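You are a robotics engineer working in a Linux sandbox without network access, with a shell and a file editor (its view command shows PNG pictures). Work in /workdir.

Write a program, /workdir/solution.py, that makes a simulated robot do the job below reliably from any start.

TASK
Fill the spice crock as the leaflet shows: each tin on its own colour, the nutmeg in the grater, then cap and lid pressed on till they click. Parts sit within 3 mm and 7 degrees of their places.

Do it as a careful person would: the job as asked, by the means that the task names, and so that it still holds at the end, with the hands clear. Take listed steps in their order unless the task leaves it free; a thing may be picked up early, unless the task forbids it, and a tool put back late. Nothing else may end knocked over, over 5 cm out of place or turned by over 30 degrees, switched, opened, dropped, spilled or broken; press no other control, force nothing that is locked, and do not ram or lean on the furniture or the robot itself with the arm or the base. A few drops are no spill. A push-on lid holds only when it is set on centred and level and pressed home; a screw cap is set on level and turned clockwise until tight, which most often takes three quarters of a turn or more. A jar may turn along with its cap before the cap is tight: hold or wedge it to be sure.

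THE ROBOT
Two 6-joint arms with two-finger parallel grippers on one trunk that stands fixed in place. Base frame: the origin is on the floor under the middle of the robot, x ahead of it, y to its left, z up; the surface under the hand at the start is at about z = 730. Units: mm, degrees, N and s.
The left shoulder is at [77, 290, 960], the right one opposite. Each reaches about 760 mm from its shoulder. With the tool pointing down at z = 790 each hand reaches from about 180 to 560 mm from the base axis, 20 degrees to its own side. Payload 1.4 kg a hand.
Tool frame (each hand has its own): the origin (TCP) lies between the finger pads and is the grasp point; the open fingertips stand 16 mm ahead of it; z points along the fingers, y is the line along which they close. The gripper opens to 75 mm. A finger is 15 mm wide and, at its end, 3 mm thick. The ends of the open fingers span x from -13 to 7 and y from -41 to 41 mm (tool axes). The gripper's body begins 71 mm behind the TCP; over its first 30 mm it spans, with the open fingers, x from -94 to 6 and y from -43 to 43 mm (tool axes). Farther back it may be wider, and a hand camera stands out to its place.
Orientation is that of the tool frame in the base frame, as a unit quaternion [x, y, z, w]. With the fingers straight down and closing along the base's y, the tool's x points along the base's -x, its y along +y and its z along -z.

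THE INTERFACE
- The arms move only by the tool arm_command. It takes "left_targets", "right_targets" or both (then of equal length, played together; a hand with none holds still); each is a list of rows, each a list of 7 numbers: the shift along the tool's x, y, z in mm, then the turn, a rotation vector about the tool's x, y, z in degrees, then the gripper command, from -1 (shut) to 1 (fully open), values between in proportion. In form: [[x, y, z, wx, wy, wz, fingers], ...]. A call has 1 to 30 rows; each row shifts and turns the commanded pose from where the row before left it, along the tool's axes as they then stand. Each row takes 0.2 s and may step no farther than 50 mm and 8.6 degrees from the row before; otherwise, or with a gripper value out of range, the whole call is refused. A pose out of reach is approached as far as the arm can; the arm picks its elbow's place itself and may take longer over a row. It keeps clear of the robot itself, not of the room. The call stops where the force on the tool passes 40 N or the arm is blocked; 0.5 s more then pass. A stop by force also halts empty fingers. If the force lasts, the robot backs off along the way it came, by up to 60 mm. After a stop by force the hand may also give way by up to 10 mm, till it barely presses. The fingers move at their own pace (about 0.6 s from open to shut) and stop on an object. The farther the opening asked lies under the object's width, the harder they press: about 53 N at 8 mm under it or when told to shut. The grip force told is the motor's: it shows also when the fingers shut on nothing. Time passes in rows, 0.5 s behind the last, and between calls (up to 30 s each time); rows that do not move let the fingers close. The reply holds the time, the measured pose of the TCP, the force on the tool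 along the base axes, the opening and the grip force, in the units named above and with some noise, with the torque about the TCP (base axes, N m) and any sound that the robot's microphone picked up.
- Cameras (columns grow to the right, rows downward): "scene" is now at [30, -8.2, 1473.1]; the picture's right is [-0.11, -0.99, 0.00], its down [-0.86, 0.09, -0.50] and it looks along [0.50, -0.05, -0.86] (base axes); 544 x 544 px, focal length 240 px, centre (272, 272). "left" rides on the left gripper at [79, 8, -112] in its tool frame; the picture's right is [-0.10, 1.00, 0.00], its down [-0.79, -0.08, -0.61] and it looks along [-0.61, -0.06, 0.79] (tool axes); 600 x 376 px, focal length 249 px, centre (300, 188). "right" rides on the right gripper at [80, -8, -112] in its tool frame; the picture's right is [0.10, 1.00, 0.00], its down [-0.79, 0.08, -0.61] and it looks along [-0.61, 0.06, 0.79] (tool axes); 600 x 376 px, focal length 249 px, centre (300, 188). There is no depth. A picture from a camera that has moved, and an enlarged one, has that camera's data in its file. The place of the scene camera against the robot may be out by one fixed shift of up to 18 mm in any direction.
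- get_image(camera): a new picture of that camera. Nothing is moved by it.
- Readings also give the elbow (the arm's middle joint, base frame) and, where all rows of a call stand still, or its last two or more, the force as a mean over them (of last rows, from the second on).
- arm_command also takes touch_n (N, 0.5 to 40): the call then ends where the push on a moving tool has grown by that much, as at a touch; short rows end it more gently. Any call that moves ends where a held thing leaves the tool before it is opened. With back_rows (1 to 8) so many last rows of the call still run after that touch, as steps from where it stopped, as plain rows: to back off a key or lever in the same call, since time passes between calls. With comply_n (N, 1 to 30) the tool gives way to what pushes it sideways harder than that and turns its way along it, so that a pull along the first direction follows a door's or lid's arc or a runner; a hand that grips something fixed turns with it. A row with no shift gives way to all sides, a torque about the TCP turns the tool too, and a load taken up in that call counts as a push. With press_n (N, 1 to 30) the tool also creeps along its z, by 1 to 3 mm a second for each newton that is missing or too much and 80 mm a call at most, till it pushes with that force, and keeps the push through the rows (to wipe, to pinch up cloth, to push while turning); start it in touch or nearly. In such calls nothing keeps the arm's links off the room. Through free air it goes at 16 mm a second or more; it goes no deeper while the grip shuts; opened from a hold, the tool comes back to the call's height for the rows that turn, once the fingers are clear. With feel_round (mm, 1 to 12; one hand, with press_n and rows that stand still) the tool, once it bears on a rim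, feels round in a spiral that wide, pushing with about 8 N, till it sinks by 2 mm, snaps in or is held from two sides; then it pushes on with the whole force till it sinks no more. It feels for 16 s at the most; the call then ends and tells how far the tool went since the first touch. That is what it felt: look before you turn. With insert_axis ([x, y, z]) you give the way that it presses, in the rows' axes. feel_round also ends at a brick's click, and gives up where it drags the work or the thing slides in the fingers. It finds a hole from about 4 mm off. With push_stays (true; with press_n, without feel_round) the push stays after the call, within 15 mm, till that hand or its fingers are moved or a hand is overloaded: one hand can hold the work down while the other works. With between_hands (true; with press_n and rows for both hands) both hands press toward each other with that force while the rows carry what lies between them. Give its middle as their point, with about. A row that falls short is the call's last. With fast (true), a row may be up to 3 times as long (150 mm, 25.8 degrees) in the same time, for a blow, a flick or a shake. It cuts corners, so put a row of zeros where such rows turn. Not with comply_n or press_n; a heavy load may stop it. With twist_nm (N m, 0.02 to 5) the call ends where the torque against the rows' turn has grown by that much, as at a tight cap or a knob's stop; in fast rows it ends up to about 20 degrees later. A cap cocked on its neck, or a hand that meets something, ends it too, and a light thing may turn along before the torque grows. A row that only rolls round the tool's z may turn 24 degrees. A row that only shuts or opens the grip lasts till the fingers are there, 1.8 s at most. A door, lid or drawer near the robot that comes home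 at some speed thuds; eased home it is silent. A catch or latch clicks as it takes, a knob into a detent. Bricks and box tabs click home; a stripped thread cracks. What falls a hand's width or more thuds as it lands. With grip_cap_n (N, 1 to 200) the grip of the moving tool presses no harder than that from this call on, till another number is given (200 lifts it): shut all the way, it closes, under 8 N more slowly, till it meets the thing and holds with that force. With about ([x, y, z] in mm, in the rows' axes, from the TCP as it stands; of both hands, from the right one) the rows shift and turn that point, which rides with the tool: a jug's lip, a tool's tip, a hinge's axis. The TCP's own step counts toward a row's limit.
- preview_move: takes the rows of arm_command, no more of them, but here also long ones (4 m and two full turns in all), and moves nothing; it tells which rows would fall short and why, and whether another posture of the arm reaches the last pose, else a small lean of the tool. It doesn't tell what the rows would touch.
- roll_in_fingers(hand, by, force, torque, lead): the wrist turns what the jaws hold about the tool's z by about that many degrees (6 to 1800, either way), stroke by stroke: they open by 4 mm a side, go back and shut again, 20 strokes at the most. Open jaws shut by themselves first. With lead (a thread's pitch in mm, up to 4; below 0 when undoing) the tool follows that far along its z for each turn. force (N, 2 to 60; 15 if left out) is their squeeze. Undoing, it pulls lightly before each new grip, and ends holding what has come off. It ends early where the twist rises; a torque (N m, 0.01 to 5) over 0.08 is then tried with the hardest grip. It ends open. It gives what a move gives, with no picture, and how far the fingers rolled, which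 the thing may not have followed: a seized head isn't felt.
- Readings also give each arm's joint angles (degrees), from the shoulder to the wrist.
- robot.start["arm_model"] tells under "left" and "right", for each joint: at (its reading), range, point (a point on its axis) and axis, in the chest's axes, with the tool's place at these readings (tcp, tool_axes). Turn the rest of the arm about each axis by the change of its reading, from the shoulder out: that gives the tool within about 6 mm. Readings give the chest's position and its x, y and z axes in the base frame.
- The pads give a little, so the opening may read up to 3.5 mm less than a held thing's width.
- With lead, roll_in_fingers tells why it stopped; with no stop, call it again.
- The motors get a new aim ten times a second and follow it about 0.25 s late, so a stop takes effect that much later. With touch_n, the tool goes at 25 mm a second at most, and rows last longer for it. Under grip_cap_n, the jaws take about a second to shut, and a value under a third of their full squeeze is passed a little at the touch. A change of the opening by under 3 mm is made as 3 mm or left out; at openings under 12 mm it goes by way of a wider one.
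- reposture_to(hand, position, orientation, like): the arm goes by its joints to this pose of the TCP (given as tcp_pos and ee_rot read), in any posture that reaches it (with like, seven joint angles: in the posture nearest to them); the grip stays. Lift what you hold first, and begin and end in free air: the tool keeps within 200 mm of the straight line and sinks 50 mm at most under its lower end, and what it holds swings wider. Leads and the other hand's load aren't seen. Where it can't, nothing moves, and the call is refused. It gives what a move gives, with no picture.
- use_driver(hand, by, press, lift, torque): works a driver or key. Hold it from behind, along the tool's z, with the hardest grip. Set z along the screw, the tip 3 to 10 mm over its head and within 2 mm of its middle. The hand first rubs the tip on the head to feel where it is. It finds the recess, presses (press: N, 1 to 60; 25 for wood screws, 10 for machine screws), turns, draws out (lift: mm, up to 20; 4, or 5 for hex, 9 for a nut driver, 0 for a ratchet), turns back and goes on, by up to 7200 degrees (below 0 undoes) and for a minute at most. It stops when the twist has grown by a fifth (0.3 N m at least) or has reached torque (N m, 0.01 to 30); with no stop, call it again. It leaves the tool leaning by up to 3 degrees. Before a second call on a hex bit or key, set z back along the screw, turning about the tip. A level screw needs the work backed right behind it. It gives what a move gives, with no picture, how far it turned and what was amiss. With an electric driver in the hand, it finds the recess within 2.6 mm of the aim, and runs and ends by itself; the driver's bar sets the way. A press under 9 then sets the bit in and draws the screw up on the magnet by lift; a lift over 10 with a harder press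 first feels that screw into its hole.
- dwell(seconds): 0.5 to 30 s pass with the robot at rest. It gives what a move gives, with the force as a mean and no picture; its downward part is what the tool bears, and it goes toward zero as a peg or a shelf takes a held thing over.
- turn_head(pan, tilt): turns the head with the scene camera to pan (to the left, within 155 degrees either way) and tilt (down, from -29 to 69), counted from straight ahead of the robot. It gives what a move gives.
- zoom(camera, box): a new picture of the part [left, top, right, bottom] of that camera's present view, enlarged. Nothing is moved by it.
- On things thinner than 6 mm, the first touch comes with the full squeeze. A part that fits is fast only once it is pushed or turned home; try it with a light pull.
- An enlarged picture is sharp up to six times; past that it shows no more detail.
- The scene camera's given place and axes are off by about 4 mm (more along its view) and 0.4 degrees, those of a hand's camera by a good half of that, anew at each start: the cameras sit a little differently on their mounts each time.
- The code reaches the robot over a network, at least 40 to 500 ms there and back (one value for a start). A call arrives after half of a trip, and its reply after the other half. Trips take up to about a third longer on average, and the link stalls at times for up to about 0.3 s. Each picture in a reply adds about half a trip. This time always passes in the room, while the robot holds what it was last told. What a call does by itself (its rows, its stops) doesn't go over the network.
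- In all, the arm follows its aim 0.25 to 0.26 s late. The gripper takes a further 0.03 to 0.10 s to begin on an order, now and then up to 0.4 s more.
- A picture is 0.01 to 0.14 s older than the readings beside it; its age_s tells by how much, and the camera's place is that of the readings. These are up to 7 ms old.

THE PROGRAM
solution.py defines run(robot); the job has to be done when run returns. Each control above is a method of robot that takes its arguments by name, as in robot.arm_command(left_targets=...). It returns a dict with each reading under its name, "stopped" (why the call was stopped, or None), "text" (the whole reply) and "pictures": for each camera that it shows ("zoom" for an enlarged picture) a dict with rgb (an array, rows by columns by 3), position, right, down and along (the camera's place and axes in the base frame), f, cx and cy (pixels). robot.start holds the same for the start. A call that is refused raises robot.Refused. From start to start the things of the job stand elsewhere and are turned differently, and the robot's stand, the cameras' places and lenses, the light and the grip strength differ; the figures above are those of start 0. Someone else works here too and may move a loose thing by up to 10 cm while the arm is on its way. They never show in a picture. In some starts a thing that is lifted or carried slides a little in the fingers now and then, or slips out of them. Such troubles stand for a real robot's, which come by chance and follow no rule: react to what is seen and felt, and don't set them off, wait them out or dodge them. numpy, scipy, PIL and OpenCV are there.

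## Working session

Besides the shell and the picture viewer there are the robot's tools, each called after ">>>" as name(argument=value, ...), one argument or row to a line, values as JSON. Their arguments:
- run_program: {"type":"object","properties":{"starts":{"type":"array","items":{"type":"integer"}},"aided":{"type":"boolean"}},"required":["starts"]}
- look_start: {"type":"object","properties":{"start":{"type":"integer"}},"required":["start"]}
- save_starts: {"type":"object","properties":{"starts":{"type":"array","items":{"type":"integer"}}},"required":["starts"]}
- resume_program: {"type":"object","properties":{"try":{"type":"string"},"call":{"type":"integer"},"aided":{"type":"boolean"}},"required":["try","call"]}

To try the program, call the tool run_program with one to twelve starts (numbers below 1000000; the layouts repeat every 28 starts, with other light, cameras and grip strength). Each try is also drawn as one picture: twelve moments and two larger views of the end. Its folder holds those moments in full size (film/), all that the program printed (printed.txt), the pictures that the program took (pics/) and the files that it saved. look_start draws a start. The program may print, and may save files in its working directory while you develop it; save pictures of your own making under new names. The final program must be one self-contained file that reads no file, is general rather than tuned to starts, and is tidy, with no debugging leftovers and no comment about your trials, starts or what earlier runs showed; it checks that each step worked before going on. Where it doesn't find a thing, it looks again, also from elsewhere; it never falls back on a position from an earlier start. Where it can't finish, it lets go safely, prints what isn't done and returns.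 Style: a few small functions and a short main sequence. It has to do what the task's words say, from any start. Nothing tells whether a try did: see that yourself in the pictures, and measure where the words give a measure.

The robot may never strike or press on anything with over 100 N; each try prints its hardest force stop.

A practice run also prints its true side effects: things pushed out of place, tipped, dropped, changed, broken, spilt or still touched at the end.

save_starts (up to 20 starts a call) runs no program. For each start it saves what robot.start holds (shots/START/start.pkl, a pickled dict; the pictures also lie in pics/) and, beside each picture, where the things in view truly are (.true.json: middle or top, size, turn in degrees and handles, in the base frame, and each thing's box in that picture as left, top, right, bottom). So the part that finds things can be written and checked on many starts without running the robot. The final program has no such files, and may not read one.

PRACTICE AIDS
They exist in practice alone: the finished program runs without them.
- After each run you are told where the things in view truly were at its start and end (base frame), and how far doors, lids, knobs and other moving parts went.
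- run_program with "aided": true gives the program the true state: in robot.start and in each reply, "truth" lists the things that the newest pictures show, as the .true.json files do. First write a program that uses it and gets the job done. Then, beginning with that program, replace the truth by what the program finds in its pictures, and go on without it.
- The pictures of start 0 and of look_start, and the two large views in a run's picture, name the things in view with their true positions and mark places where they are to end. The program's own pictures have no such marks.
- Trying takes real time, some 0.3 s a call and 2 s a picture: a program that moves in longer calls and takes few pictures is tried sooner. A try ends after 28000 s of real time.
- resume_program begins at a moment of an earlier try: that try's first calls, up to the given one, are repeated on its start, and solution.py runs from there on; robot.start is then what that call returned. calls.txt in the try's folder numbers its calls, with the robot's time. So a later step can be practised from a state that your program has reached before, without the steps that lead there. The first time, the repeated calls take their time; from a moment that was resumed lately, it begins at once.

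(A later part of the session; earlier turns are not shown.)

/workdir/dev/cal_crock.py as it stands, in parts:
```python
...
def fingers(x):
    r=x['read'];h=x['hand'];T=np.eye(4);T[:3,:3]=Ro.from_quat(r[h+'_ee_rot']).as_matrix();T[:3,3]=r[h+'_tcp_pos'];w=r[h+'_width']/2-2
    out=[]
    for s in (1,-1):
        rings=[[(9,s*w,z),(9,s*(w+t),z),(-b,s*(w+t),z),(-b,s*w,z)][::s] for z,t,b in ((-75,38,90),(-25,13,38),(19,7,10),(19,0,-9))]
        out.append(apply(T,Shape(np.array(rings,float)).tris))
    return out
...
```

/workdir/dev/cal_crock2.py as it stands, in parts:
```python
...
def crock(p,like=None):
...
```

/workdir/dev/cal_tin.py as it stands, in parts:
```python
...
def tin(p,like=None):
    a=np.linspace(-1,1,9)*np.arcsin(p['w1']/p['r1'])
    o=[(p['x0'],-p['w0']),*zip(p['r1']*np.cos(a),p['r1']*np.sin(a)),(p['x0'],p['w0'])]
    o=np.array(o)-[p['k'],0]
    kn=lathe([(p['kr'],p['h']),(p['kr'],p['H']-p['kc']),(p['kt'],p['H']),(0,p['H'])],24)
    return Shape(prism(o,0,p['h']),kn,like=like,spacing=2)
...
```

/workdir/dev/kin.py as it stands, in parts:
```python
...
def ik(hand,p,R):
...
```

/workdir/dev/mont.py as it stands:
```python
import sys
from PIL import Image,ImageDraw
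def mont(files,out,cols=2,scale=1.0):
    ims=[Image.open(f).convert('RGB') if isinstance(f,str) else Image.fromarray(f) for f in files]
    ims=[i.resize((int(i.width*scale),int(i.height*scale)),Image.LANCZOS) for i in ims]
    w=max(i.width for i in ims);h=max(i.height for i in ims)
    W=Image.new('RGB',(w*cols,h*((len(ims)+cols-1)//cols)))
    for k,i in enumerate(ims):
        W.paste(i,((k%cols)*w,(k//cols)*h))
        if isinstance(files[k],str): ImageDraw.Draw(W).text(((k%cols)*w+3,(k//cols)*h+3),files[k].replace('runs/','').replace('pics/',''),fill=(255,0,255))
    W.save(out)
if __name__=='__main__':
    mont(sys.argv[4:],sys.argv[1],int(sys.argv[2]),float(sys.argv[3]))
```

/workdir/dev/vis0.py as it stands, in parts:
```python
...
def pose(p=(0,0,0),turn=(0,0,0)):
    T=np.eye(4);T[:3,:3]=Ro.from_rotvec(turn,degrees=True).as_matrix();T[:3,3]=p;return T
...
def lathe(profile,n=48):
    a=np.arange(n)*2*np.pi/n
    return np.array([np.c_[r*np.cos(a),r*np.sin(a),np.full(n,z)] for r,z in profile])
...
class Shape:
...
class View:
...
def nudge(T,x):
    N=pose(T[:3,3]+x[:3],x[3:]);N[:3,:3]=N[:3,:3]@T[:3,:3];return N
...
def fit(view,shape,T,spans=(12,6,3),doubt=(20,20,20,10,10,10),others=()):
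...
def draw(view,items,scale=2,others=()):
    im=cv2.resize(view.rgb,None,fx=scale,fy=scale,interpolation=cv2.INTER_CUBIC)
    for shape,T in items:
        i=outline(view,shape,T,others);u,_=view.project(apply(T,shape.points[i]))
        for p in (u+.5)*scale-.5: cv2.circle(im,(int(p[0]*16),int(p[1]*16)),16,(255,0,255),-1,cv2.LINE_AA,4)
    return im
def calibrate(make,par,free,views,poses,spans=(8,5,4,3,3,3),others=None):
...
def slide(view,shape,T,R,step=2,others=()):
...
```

>>> run_program(
  starts=[0,2],
  aided=true,
)

```text
start 0: the program ran to its end; ended at 84 s after 115 calls; force stops 0; side effects: none; picture: runs/009_start0/film.png
truly, at the start (base frame, mm): round spice crock middle [473.0, -10.0, 759.0], turned -90.0 degrees; paprika wedge tin middle [325.0, -212.0, 752.0], turned 14.0 degrees; ginger wedge tin middle [527.0, -345.0, 764.0], turned -150.0 degrees; bay wedge tin middle [411.0, -311.0, 764.0], turned 91.0 degrees; turmeric wedge tin middle [528.0, -169.0, 764.0], turned 170.0 degrees; sumac wedge tin middle [395.0, -463.0, 764.0], turned 32.0 degrees; mace wedge tin middle [526.0, -263.0, 764.0], turned 135.0 degrees; juniper wedge tin middle [574.0, -437.0, 764.0], turned -90.0 degrees; cloves wedge tin middle [422.0, -207.0, 764.0], turned 140.0 degrees; nutmeg grater middle [537.0, 437.0, 763.0], turned 24.0 degrees; whole nutmeg middle [534.0, 389.0, 752.0], turned -67.0 degrees; grater cap middle [396.0, 386.0, 749.0], turned -45.0 degrees; spice crock lid middle [477.0, 212.0, 775.0], turned -90.0 degrees; grey work board middle [477.0, -10.0, 738.0], turned -90.0 degrees
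truly, at the end (base frame, mm): round spice crock middle [473.0, -10.0, 759.0], turned -90.0 degrees; paprika wedge tin middle [325.0, -212.0, 752.0], turned 14.0 degrees; ginger wedge tin middle [527.0, -345.0, 764.0], turned -150.0 degrees; bay wedge tin middle [411.0, -311.0, 764.0], turned 91.0 degrees; turmeric wedge tin middle [528.0, -169.0, 764.0], turned 170.0 degrees; sumac wedge tin middle [395.0, -463.0, 764.0], turned 32.0 degrees; mace wedge tin middle [526.0, -263.0, 764.0], turned 135.0 degrees; juniper wedge tin middle [574.0, -437.0, 764.0], turned -90.0 degrees; cloves wedge tin middle [422.0, -207.0, 764.0], turned 140.0 degrees; nutmeg grater middle [537.0, 437.0, 763.0], turned 24.0 degrees; whole nutmeg middle [534.0, 389.0, 752.0], turned -67.0 degrees; grater cap middle [396.0, 386.0, 749.0], turned -45.0 degrees; spice crock lid middle [477.0, 212.0, 775.0], turned -90.0 degrees; grey work board middle [477.0, -10.0, 738.0], turned -90.0 degrees; spice crock leaflet middle [744.0, -62.0, 863.0], turned -85.0 degrees

start 2: the program ran to its end; ended at 89 s after 115 calls; force stops 0; side effects: none; picture: runs/009_start2/film.png
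truly, at the start (base frame, mm): round spice crock middle [473.0, -10.0, 759.0], turned -90.0 degrees; paprika wedge tin middle [328.0, -283.0, 752.0], turned 170.0 degrees; ginger wedge tin middle [527.0, -345.0, 764.0], turned -150.0 degrees; bay wedge tin middle [429.0, -351.0, 764.0], turned 150.0 degrees; turmeric wedge tin middle [528.0, -169.0, 764.0], turned 170.0 degrees; sumac wedge tin middle [406.0, -492.0, 762.0], turned -154.0 degrees; mace wedge tin middle [526.0, -263.0, 764.0], turned 135.0 degrees; juniper wedge tin middle [571.0, -505.0, 757.0], turned 161.0 degrees; cloves wedge tin middle [423.0, -240.0, 764.0], turned -45.0 degrees; nutmeg grater middle [541.0, 427.0, 763.0], turned 1.0 degrees; whole nutmeg middle [454.0, 369.0, 752.0], turned 11.0 degrees; grater cap middle [591.0, 369.0, 745.0], turned -30.0 degrees; spice crock lid middle [477.0, 212.0, 775.0], turned -90.0 degrees; grey work board middle [477.0, -10.0, 738.0], turned -90.0 degrees
truly, at the end (base frame, mm): round spice crock middle [473.0, -10.0, 759.0], turned -90.0 degrees; paprika wedge tin middle [328.0, -283.0, 752.0], turned 170.0 degrees; ginger wedge tin middle [527.0, -345.0, 764.0], turned -150.0 degrees; bay wedge tin middle [429.0, -351.0, 764.0], turned 150.0 degrees; turmeric wedge tin middle [528.0, -169.0, 764.0], turned 170.0 degrees; sumac wedge tin middle [406.0, -492.0, 762.0], turned -154.0 degrees; mace wedge tin middle [526.0, -263.0, 764.0], turned 135.0 degrees; juniper wedge tin middle [571.0, -505.0, 757.0], turned 161.0 degrees; cloves wedge tin middle [423.0, -240.0, 764.0], turned -45.0 degrees; nutmeg grater middle [541.0, 427.0, 763.0], turned 1.0 degrees; whole nutmeg middle [454.0, 369.0, 752.0], turned 11.0 degrees; grater cap middle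 [591.0, 369.0, 745.0], turned -30.0 degrees; spice crock lid middle [477.0, 212.0, 775.0], turned -90.0 degrees; grey work board middle [477.0, -10.0, 738.0], turned -90.0 degrees; spice crock leaflet middle [743.0, -32.0, 863.0], turned -91.0 degrees
```

```bash
cd /workdir; cat > dev/an3.py <<'E'
import sys,pickle; sys.path.insert(0,'/workdir/dev')
from vis0 import *
from kin import ik
from cal_crock2 import crock,fingers
np.set_printoptions(precision=2,suppress=True,linewidth=160,formatter={'float':lambda x:'%6.2f'%x})
par=pickle.load(open('dev/crockfit.pkl','rb'))[0];S=crock(par)
for s in (0,2):
  D=pickle.load(open(f'runs/009_start{s}/data.pkl','rb'))['shots'];T=None;q0=None
  for k,x in enumerate(D):
    r=x['read'];qc,_=ik('right',*x['cmd']);qm,_=ik('right',r['right_tcp_pos'],Ro.from_quat(r['right_ee_rot']).as_matrix())
    if q0 is None:q0=qc
    if s==0 and (k<23 or 58<k<80 and 0): print(x['tag'][:3],qc-q0,'|',qm-q0,'|',np.array(r['right_tcp_pos'])-x['cmd'][0])
    if x['pic']:
        v=View(x['pic']);o=fingers(x)
        if T is None: T,_=max((slide(v,S,pose([473,-10,742+z],[0,0,y]),50,others=o) for y in (-3,0,3) for z in (-6,0,6)),key=lambda x:x[1])
        T,sc=fit(v,S,T,others=o,spans=(12,8,5,3,3))
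        print('   PIC',s,x['tag'],'%.2f'%sc,T[:3,3]-[473,-10,742],Ro.from_matrix(T[:3,:3]).as_rotvec(True),'qerr',qm-qc)
E
python3 dev/an3.py
```

```text
dow [  0.00   0.00   0.00   0.00   0.00   0.00] | [  0.03  -0.17  -0.08   0.53   0.17   0.59] | [ -1.80   0.20   1.40]
   PIC 0 down 0.74 [  1.52   9.00   8.45] [  1.99  -1.57   2.67] qerr [  0.03  -0.17  -0.08   0.53   0.17   0.59]
sta [  0.00   0.00   0.00   0.00   0.00   0.00] | [  0.01  -0.11  -0.02   0.51   0.21   0.58] | [ -2.10  -0.10   0.60]
sta [  0.00   0.00   0.00   0.00   0.00   0.00] | [ -0.00  -0.11   0.03   0.46   0.21   0.57] | [ -2.10  -0.20   0.40]
   PIC 0 stay 0.73 [  2.13   9.47   9.44] [  2.05  -1.67   2.68] qerr [ -0.00  -0.11   0.03   0.46   0.21   0.57]
rad [ -0.00   0.49  -0.88   0.39   0.00  -0.00] | [  0.04   0.30  -0.71   0.43   0.20   0.61] | [ -1.34   0.75   0.70]
rad [ -0.00   0.98  -1.77   0.79   0.00  -0.00] | [  0.00   0.91  -1.90   0.53   0.19   0.53] | [  1.02   1.91   1.50]
rad [ -0.00   1.48  -2.67   1.19   0.00  -0.00] | [ -0.01   1.45  -2.89   0.71   0.24   0.50] | [  2.09   2.66   1.80]
rad [ -0.00   1.98  -3.59   1.60   0.00  -0.00] | [  0.00   2.00  -3.91   1.22   0.13   0.49] | [  2.25   2.51   1.90]
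rad [ -0.00   2.49  -4.52   2.02   0.00  -0.00] | [  0.00   2.24  -4.35   1.38   0.24   0.51] | [  1.31   2.26   1.90]
rad [ -0.00   3.01  -5.46   2.45   0.00  -0.00] | [  0.01   2.50  -4.87   1.64   0.23   0.52] | [  0.47   1.82   2.10]
   PIC 0 rad 0.76 [  2.21   8.73   8.72] [  1.91  -1.61   2.63] qerr [  0.02  -0.51   0.60  -0.81   0.23   0.52]
rad [ -0.00   2.49  -4.52   2.02   0.00  -0.00] | [  0.05   2.51  -4.58   1.75   0.10   0.56] | [  0.51   1.76   0.40]
rad [ -0.00   1.98  -3.59   1.60   0.00  -0.00] | [  0.03   2.38  -3.87   1.91   0.11   0.47] | [ -1.15   0.41  -2.20]
rad [ -0.00   1.48  -2.67   1.19   0.00  -0.00] | [  0.06   1.80  -2.82   1.69   0.06   0.49] | [ -2.31  -0.24  -2.40]
rad [ -0.00   0.98  -1.77   0.79   0.00  -0.00] | [  0.00   1.39  -1.93   1.44   0.13   0.59] | [ -2.78  -0.89  -3.20]
rad [ -0.00   0.49  -0.88   0.39   0.00  -0.00] | [  0.01   0.93  -1.07   1.05   0.15   0.49] | [ -2.74  -0.85  -3.30]
rad [  0.00   0.00   0.00   0.00   0.00   0.00] | [  0.03   0.39  -0.29   0.70   0.10   0.50] | [ -2.40  -0.50  -2.40]
rad [  0.00  -0.48   0.87  -0.38  -0.00   0.00] | [  0.07  -0.01   0.48   0.43   0.12   0.54] | [ -2.76  -0.25  -2.70]
rad [  0.00  -0.96   1.72  -0.76  -0.00   0.00] | [  0.02  -0.51   1.42  -0.01   0.14   0.49] | [ -2.62  -0.71  -2.90]
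rad [  0.00  -1.43   2.56  -1.13  -0.00   0.00] | [  0.02  -0.93   2.20  -0.37   0.14   0.50] | [ -2.49  -0.56  -3.00]
   PIC 0 rad 0.72 [  1.75  10.02  10.42] [  2.10  -1.77   2.66] qerr [  0.02   0.50  -0.37   0.77   0.14   0.50]
rad [  0.00  -0.96   1.72  -0.76  -0.00   0.00] | [  0.02  -0.98   1.96  -0.56   0.12   0.46] | [ -2.22  -0.51  -1.20]
rad [  0.00  -0.48   0.87  -0.38  -0.00   0.00] | [  0.01  -0.80   0.88  -0.50   0.08   0.52] | [  0.54   1.25   2.70]
rad [  0.00   0.00   0.00   0.00   0.00   0.00] | [  0.02  -0.27   0.02  -0.33   0.16   0.51] | [  1.00   1.90   2.50]
   PIC 0 rad 0.73 [  2.05   9.21   9.13] [  1.96  -1.63   2.69] qerr [  0.02  -0.27   0.02  -0.33   0.16   0.51]
lat [  0.24   0.00  -0.00   0.00  -0.09   0.22] | [  0.20  -0.11  -0.23  -0.24   0.11   0.57] | [  1.75   1.86   2.30]
lat [  0.47   0.01  -0.01   0.01  -0.18   0.44] | [  0.28  -0.11  -0.23  -0.24   0.10   0.53] | [  2.49   0.72   2.30]
   PIC 0 lat 0.73 [  1.00  11.60   8.92] [  1.96  -1.61   2.74] qerr [ -0.06  -0.08  -0.09  -0.31   0.39  -0.48]
   PIC 0 lat 0.74 [  2.13   9.15   9.65] [  2.05  -1.67   2.65] qerr [  0.14  -0.11   0.27  -0.25  -0.25   0.73]
   PIC 0 lat 0.74 [  0.43  11.59   9.54] [  2.05  -1.65   2.91] qerr [ -0.01  -0.12   0.29  -0.32   0.01   0.11]
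   PIC 0 up 0.75 [  1.42  11.46  10.79] [  2.11  -1.72   2.83] qerr [  0.08   0.35   0.39  -0.73  -0.07   0.08]
   PIC 0 up 0.73 [  1.37  10.10   8.72] [  2.06  -1.64   2.73] qerr [ -0.09  -0.32  -0.12   0.67   0.03   0.08]
   PIC 0 up 0.73 [  0.89  11.09   9.82] [  2.08  -1.68   2.84] qerr [  0.10  -0.03   0.24  -0.56  -0.07   0.09]
   PIC 0 yaw 0.75 [  2.40   9.34   9.76] [  2.11  -1.69   2.65] qerr [  0.00   0.05  -0.16  -0.35  -0.37   0.85]
   PIC 0 yaw 0.73 [  1.18  11.00   9.80] [  2.02  -1.73   2.75] qerr [ -0.00   0.02   0.10   0.02   0.43  -0.80]
   PIC 0 yaw 0.73 [  1.15  10.52   9.68] [  2.10  -1.63   2.89] qerr [  0.02   0.08  -0.12   0.15  -0.15   0.74]
   PIC 0 pitch 0.76 [  0.30  11.19   7.97] [  2.06  -1.34   2.88] qerr [  0.09  -0.44   0.46  -1.06  -0.21   0.61]
   PIC 0 pitch 0.71 [  2.13  10.31  11.06] [  2.10  -1.87   2.75] qerr [ -0.01   0.36  -0.04   0.75  -0.23   0.66]
   PIC 0 pitch 0.74 [  1.24  10.68   8.89] [  1.97  -1.55   2.88] qerr [  0.05  -0.33   0.39  -1.01  -0.21   0.47]
   PIC 0 roll 0.75 [  1.94   9.66   9.39] [  2.21  -1.67   2.70] qerr [  0.04  -0.05  -0.29  -0.05  -0.54   0.25]
   PIC 0 roll 0.73 [  0.48  11.23   9.77] [  1.80  -1.77   2.93] qerr [ -0.13   0.02   0.05   0.07   0.74   0.31]
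   PIC 0 roll 0.73 [  1.85   9.50   9.56] [  2.18  -1.52   2.62] qerr [  0.22   0.00  -0.14   0.11  -0.78   0.34]
   PIC 2 down 0.72 [ -3.57  -4.33   0.57] [  2.49   3.74  -1.47] qerr [ -0.09  -0.38  -0.25   1.78   0.34  -0.68]
   PIC 2 stay 0.72 [ -3.65  -4.37   0.59] [  2.45   3.76  -1.47] qerr [ -0.09  -0.37  -0.10   0.78   0.31  -0.61]
   PIC 2 rad 0.72 [ -3.61  -4.14   1.08] [  2.43   3.75  -1.40] qerr [ -0.02  -0.28   0.21  -0.35   0.30  -0.57]
   PIC 2 rad 0.72 [ -3.30  -3.49   1.68] [  2.59   3.61  -1.35] qerr [ -0.00   0.37  -0.11   0.89   0.31  -0.60]
   PIC 2 rad 0.71 [ -3.86  -4.05   0.65] [  2.42   3.74  -1.34] qerr [ -0.09  -0.01  -0.45   0.00   0.44  -0.62]
   PIC 2 lat 0.72 [ -5.23  -2.48   0.16] [  2.38   3.80  -1.09] qerr [ -0.09   0.10  -0.60   0.15   0.48  -0.72]
   PIC 2 lat 0.72 [ -3.63  -4.12   1.24] [  2.56   3.73  -1.24] qerr [  0.11   0.18  -0.46   0.21  -0.29   0.43]
   PIC 2 lat 0.72 [ -4.94  -2.10   1.46] [  2.52   3.72  -1.07] qerr [ -0.07   0.04  -0.21   0.08  -0.03  -0.18]
   PIC 2 up 0.73 [ -5.05  -1.51   2.07] [  2.55   3.68  -1.08] qerr [  0.03   0.39   0.03  -0.40  -0.01  -0.18]
   PIC 2 up 0.72 [ -4.46  -3.04   0.60] [  2.46   3.79  -1.20] qerr [ -0.08  -0.04  -0.76   1.09  -0.04  -0.15]
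   PIC 2 up 0.72 [ -4.31  -2.34   1.79] [  2.55   3.67  -1.15] qerr [  0.02   0.33  -0.26  -0.05  -0.01  -0.19]
   PIC 2 yaw 0.71 [ -3.20  -3.42   2.10] [  2.70   3.71  -1.25] qerr [ -0.08   0.09   0.52  -0.06  -0.39   0.57]
   PIC 2 yaw 0.71 [ -4.47  -2.55   1.44] [  2.52   3.68  -1.21] qerr [ -0.03   0.09  -0.05  -0.16   0.45  -0.71]
   PIC 2 yaw 0.72 [ -4.15  -3.07   1.31] [  2.58   3.73  -1.12] qerr [ -0.15  -0.01   0.24  -0.25  -0.09   0.96]
   PIC 2 pitch 0.73 [ -4.80  -3.17   1.08] [  2.49   3.87  -1.37] qerr [ -0.01  -0.31   0.01  -0.70  -0.27   0.39]
   PIC 2 pitch 0.71 [ -4.03  -2.18   1.67] [  2.62   3.61  -0.98] qerr [  0.01   0.55  -0.27   0.88  -0.15   0.44]
   PIC 2 pitch 0.72 [ -4.79  -2.69   0.82] [  2.46   3.79  -1.04] qerr [  0.01  -0.43   0.51  -1.03  -0.17   0.32]
   PIC 2 roll 0.72 [ -3.74  -3.65   1.64] [  2.64   3.84  -1.22] qerr [ -0.02  -0.23   0.54  -0.26  -0.37   0.10]
   PIC 2 roll 0.71 [ -4.96  -2.63   0.43] [  2.39   3.71  -1.06] qerr [ -0.16  -0.06  -0.23  -0.21   0.78   0.35]
   PIC 2 roll 0.72 [ -3.89  -4.14   0.61] [  2.50   3.82  -1.30] qerr [  0.11  -0.06  -0.48  -0.01  -0.68   0.32]
```

```bash
cd /workdir
cat > dev/cal_rest.py <<'E'
import sys,pickle,time; sys.path.insert(0,'/workdir/dev')
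from vis0 import *
from cal_crock import fingers,D
from mont import mont
def G(s,n=48,sp=2):
    def make(p,like=None):
        return Shape(lathe([(eval(a,p.copy()),eval(b,p.copy())) for a,b in (x.split(',') for x in s.split())],n),like=like,spacing=sp)
    return make
M={'cap':(G('0,0 R,0 R,c r,H 0,H'),dict(R=19.,c=12.5,r=17.5,H=14.),'R','grater cap'),
 'grater':(G('0,0 rb,0 R,cb R,ct rt,H rm,H ri,ci ri,2 0,2'),dict(rb=13.5,R=15.5,cb=2.5,ct=41.,rt=14.5,H=42.,rm=13.3,ri=12.3,ci=41.),'R','nutmeg grater'),
 'lid':(G('0,0 R,0 R,c r,h ks,h ks,k0 kr,k0 kr,k1 kt,H 0,H',64,3),dict(R=95.,c=38.,r=92.,h=41.,ks=10.5,k0=56.,kr=15.,k1=63.,kt=11.,H=67.),'R','spice crock lid')}
ims=[]
for key,(make,par,fix,name) in M.items():
    sh=[(x,pickle.load(open('runs/008_start0/data.pkl','rb'))['truth'][name]) for x in D if x['tag']==key]
    for s in (1,2,4,5,14,15):
        d=pickle.load(open(f'runs/006_start{s}/data.pkl','rb'))
        if d['truth'][name]['tilt']==0: sh+=[(x,d['truth'][name]) for x in d['shots'] if x['tag']==name or (key=='lid' and x['tag']=='sl' and s in(2,15))]
    views=[View(x['pic']) for x,t in sh];S=make(par);poses=[];oth=[fingers(x) if x['hand'] else [] for x,t in sh]
    for v,(x,t),o in zip(views,sh,oth):
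        T,s=max((slide(v,S,pose([*t['centre'][:2],742+z]),120 if v.f>1000 else 60,others=o) for z in (-6,0,6,12)),key=lambda x:x[1])
        T,s2=fit(v,S,T,others=o,spans=(12,8,5,3),doubt=(20,20,20,4,4,4));poses.append(T)
    par,poses=calibrate(make,par,[k for k in par if k!=fix],views,poses,others=oth,spans=(8,6,6,5,4,4,3,3))
    ims+=[draw(views[i],[(make(par),poses[i])],1,oth[i]) for i in (0,1,3)]
    if key=='lid':
        v=View([x for x in D if x['tag']=='lidknob'][0]['pic']);ims.append(draw(v,[(make(par),poses[1])],1))
mont(ims,'pics/m.png',3,.85)
E
python3 dev/cal_rest.py
```

```text
score 0.7086575659131402 {'R': 19.0, 'c': 12.23, 'r': 17.69, 'H': 14.14}
score 0.5041156575776036 {'rb': 15.4, 'R': 15.5, 'cb': 0.15, 'ct': 39.37, 'rt': 14.7, 'H': 41.02, 'rm': 12.47, 'ri': 12.43, 'ci': 40.83}
score 0.6603928968533654 {'R': 95.0, 'c': 36.02, 'r': 94.98, 'h': 36.04, 'ks': 10.7, 'k0': 56.65, 'kr': 15.55, 'k1': 64.52, 'kt': 15.82, 'H': 65.25}
```

View /workdir/pics/m.png

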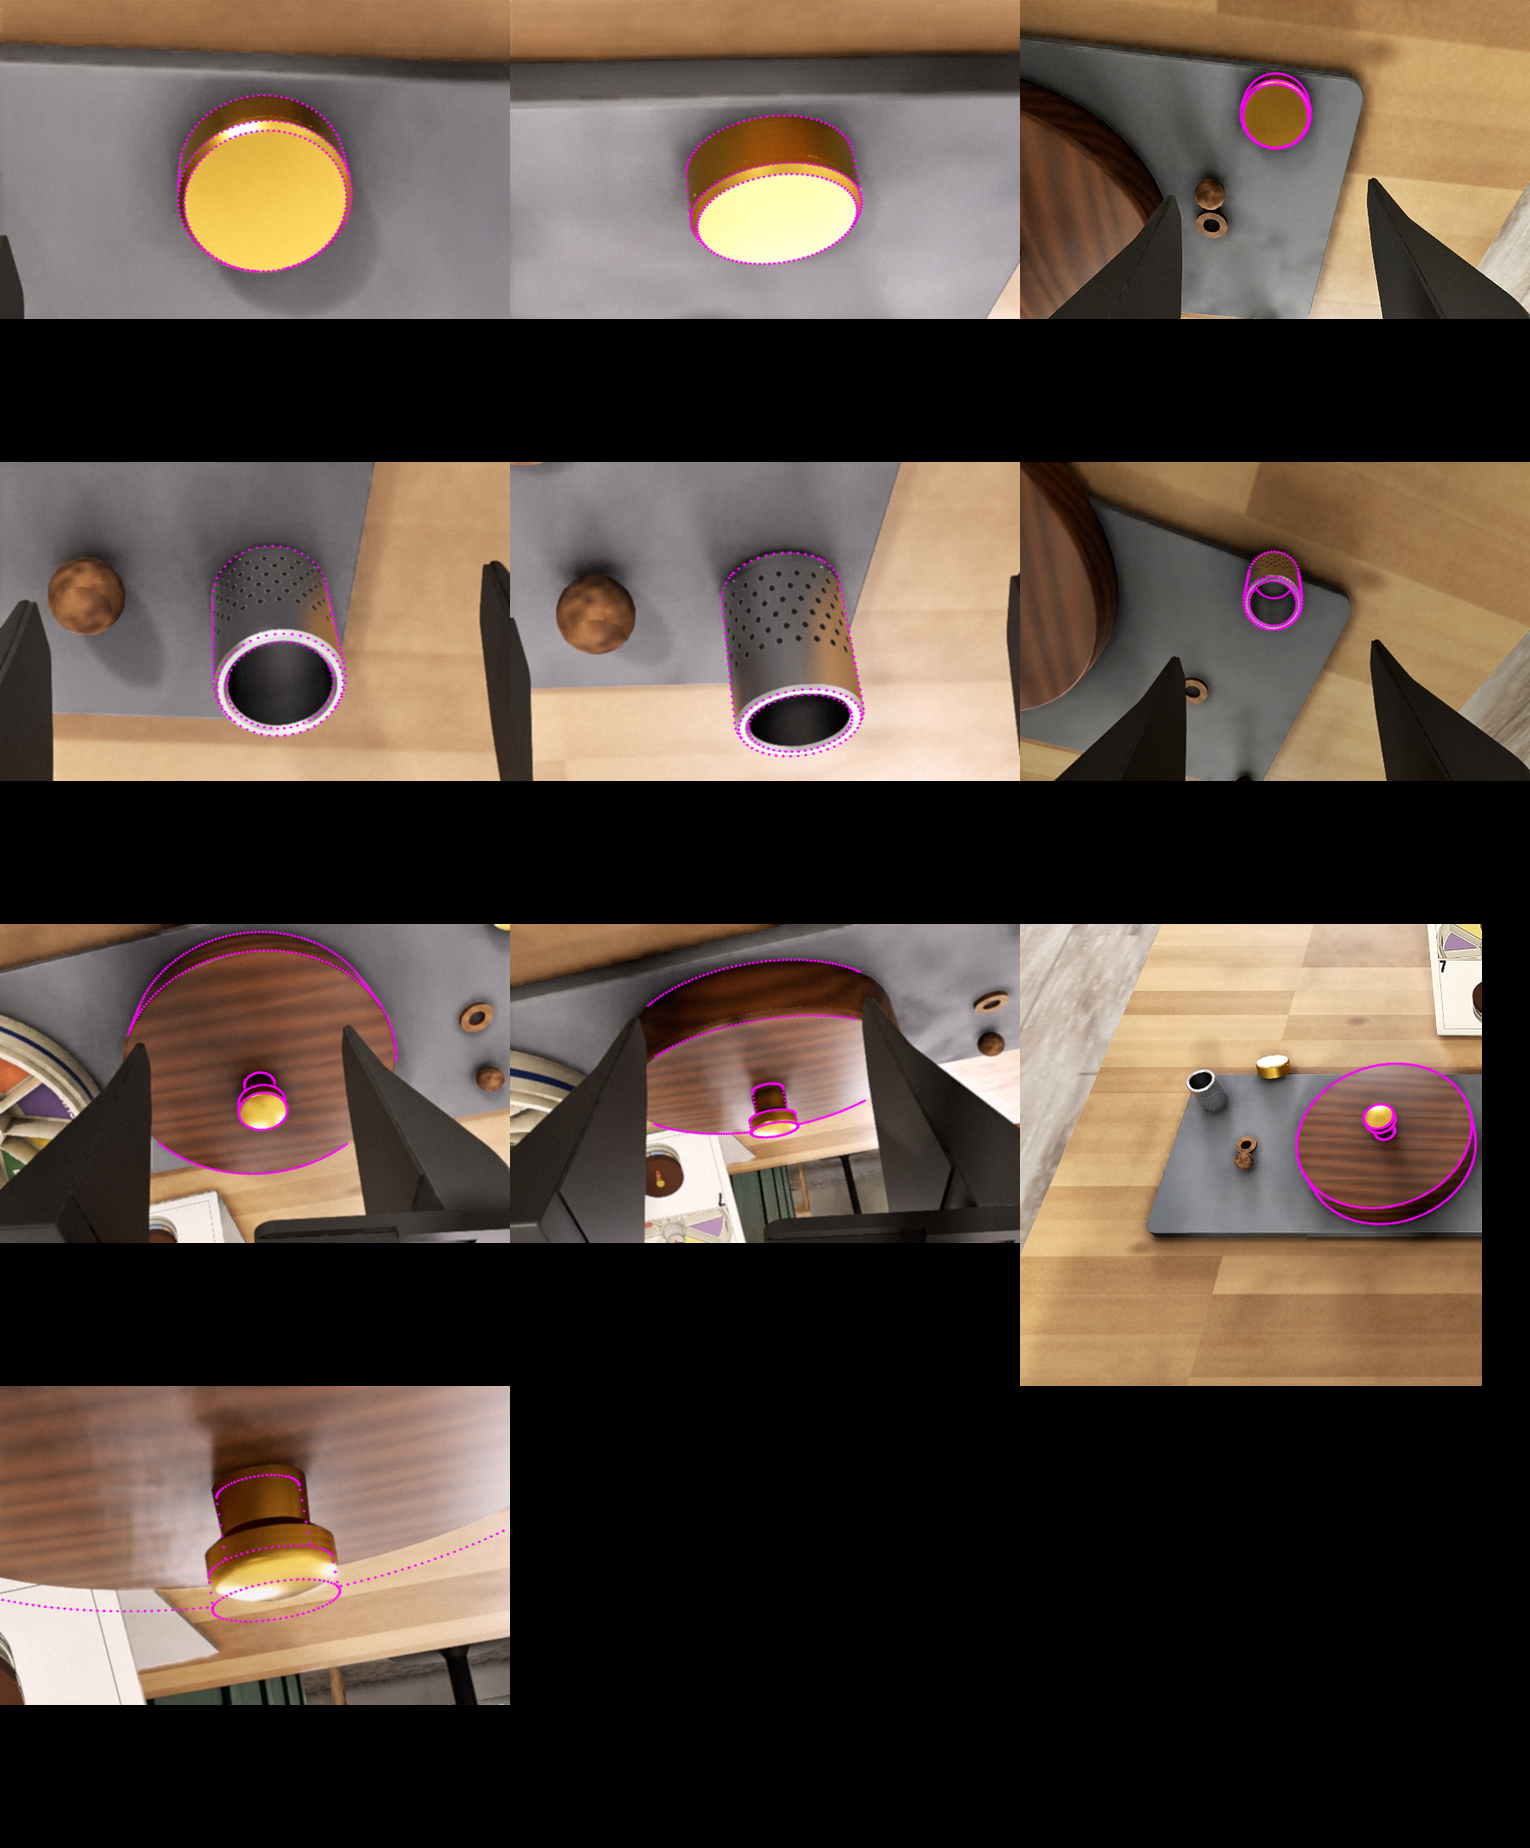

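```bash
cd /workdir
cat > dev/an4.py <<'E'
import sys,pickle; sys.path.insert(0,'/workdir/dev')
from vis0 import *
from kin import ik
from cal_crock2 import crock,fingers
from cal_tin import tin
np.set_printoptions(precision=2,suppress=True,linewidth=160,formatter={'float':lambda x:'%6.2f'%x})
C=crock(pickle.load(open('dev/crockfit.pkl','rb'))[0]);TIN=tin({'x0': 21.25, 'w0': 6.48, 'r1': 84.0, 'w1': 30.15, 'k': 55.47, 'kr': 7.1, 'kt': 5.05, 'kc': 3.07, 'h': 28.25, 'H': 43.35})
for run in ('008_start0','006_start1','006_start2','006_start5','006_start14'):
  d=pickle.load(open(f'runs/{run}/data.pkl','rb'));print(run)
  for x in d['shots']:
    if x['hand']!='right':continue
    n={'crock':'round spice crock','bay':'bay wedge tin'}.get(x['tag'],x['tag'])
    if n not in d['truth'] or d['truth'][n]['tilt']:continue
    t=d['truth'][n];v=View(x['pic']);o=fingers(x)
    if 'crock' in n: S=C;W=pose([*t['centre'][:2],742],[0,0,t['yaw']+90])
    else: S=TIN;W=pose([*t['centre'][:2],t['foot_top_z'][0]],[0,0,t['yaw']])@pose([2.85,0,0])
    T,_=max((slide(v,S,nudge(W,np.array([0,0,z,0,0,y])),80,others=o) for y in (-3,0,3) for z in (-6,0,6)),key=lambda x:x[1])
    T,sc=fit(v,S,T,others=o,spans=(12,8,5,3,3))
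    r=x['read'];A=pose(r['right_tcp_pos'],Ro.from_quat(r['right_ee_rot']).as_rotvec(True));B=W@np.linalg.inv(T)@A
    qa,qb=ik('right',A[:3,3],A[:3,:3])[0],ik('right',B[:3,3],B[:3,:3])[0]
    print(n[:6],'%.2f'%sc,qa.round(),qb-qa,B[:3,3]-A[:3,3])
E
python3 dev/an4.py
```

```text
008_start0
round  0.71 [ 35.00  59.00  41.00  84.00  90.00   1.00] [ -0.29   1.81  -1.79   1.37  -1.76   2.68] [  1.82  -5.10  -5.71]
round  0.76 [ 35.00  47.00  72.00  59.00  90.00   1.00] [ -0.41   1.90  -1.54   2.69  -1.62   2.06] [ -2.47  -9.16  -5.93]
round  0.74 [ 37.00  51.00  59.00  69.00  90.00  35.00] [ -0.43   1.56  -1.21   1.15  -1.73   0.70] [  3.59  -7.24  -6.98]
round  0.73 [ 30.00  44.00  77.00  53.00  96.00 -36.00] [ -0.43   1.96  -1.71   2.48  -2.08   3.55] [ -2.66  -9.70  -6.23]
round  0.73 [ 35.00  22.00 114.00  21.00  91.00  -2.00] [ -0.78   1.87  -0.92   2.03  -1.03   0.87] [ -1.36 -10.07  -9.28]
bay we 0.70 [ -1.00  53.00  69.00  80.00  90.00  -0.00] [ -0.09   1.92  -2.45   1.25  -1.29   2.54] [  3.30  -2.45  -3.24]
bay we 0.71 [ -2.00  26.00 107.00  49.00  90.00  -1.00] [ -0.03   2.10  -1.79   2.76  -1.13   2.12] [ -4.75  -1.65  -2.30]
bay we 0.75 [ -7.00  19.00 115.00  41.00  98.00 -53.00] [  0.05   2.29  -1.72   1.73  -1.60   3.91] [ -3.87  -2.14  -4.83]
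bay we 0.72 [  3.00  19.00 116.00  40.00  83.00  49.00] [ -0.10   1.88  -1.19   1.18  -0.74   0.93] [ -0.75  -2.31  -5.40]
bay we 0.69 [ -3.00  -8.00 150.00  11.00  91.00   0.00] [ -0.32   3.24  -1.19   0.70  -0.81   2.66] [ -2.17  -1.62  -8.56]
006_start1
paprik 0.68 [ -1.00  27.00 101.00  53.00  90.00  -1.00] [ -1.61  -0.75   0.94   0.04   1.73   4.34] [ -4.27  -0.51   1.13]
ginger 0.63 [ -6.00  55.00  49.00  56.00  90.00  -0.00] [ -1.47   7.67 -14.23  10.01   1.95   4.27] [  1.87  -4.83  -3.01]
mace w 0.78 [  3.00  55.00  50.00  57.00  90.00  -0.00] [ -1.26  -0.70   1.93  -0.47   2.05   3.91] [ -5.10  -2.64  -2.92]
round  0.75 [ 31.00  54.00  53.00  50.00  90.00  -0.00] [ -1.24  -1.60   3.80  -1.32   1.93   3.76] [ -5.95  -7.02  -4.28]
006_start2
ginger 0.73 [ -6.00  59.00  42.00  74.00  90.00  -1.00] [  1.91  -1.56   4.32  -3.84  -3.47  -0.91] [  1.64   5.04  -6.11]
round  0.73 [ 35.00  57.00  45.00  67.00  91.00  -0.00] [  2.41  -1.92   4.34  -4.17  -4.12  -0.60] [ -2.82   8.46  -2.77]
006_start5
mace w 0.78 [ -1.00  56.00  49.00  59.00  90.00  -0.00] [  0.96  -1.19   2.77  -3.57  -0.61  -4.67] [  5.33   3.27  -1.32]
paprik 0.68 [  2.00  44.00  70.00  65.00  90.00  -1.00] [  1.04  -1.07   2.74  -3.70  -0.78  -4.62] [  3.68   1.85  -5.05]
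round  0.77 [ 27.00  58.00  43.00  64.00  90.00  -0.00] [  1.40  -1.55   3.50  -3.86  -1.43  -4.51] [  1.77   6.64  -1.64]
006_start14
mace w 0.77 [ 11.00  59.00  42.00  63.00  90.00   0.00] [  0.55   5.28  -9.24   7.23  -0.78  -3.22] [ -3.87  -0.49  -4.99]
round  0.75 [ 37.00  55.00  52.00  44.00  90.00   1.00] [  0.11   3.26  -4.72   5.18  -0.59  -3.77] [ -3.16  -6.84 -10.47]
```

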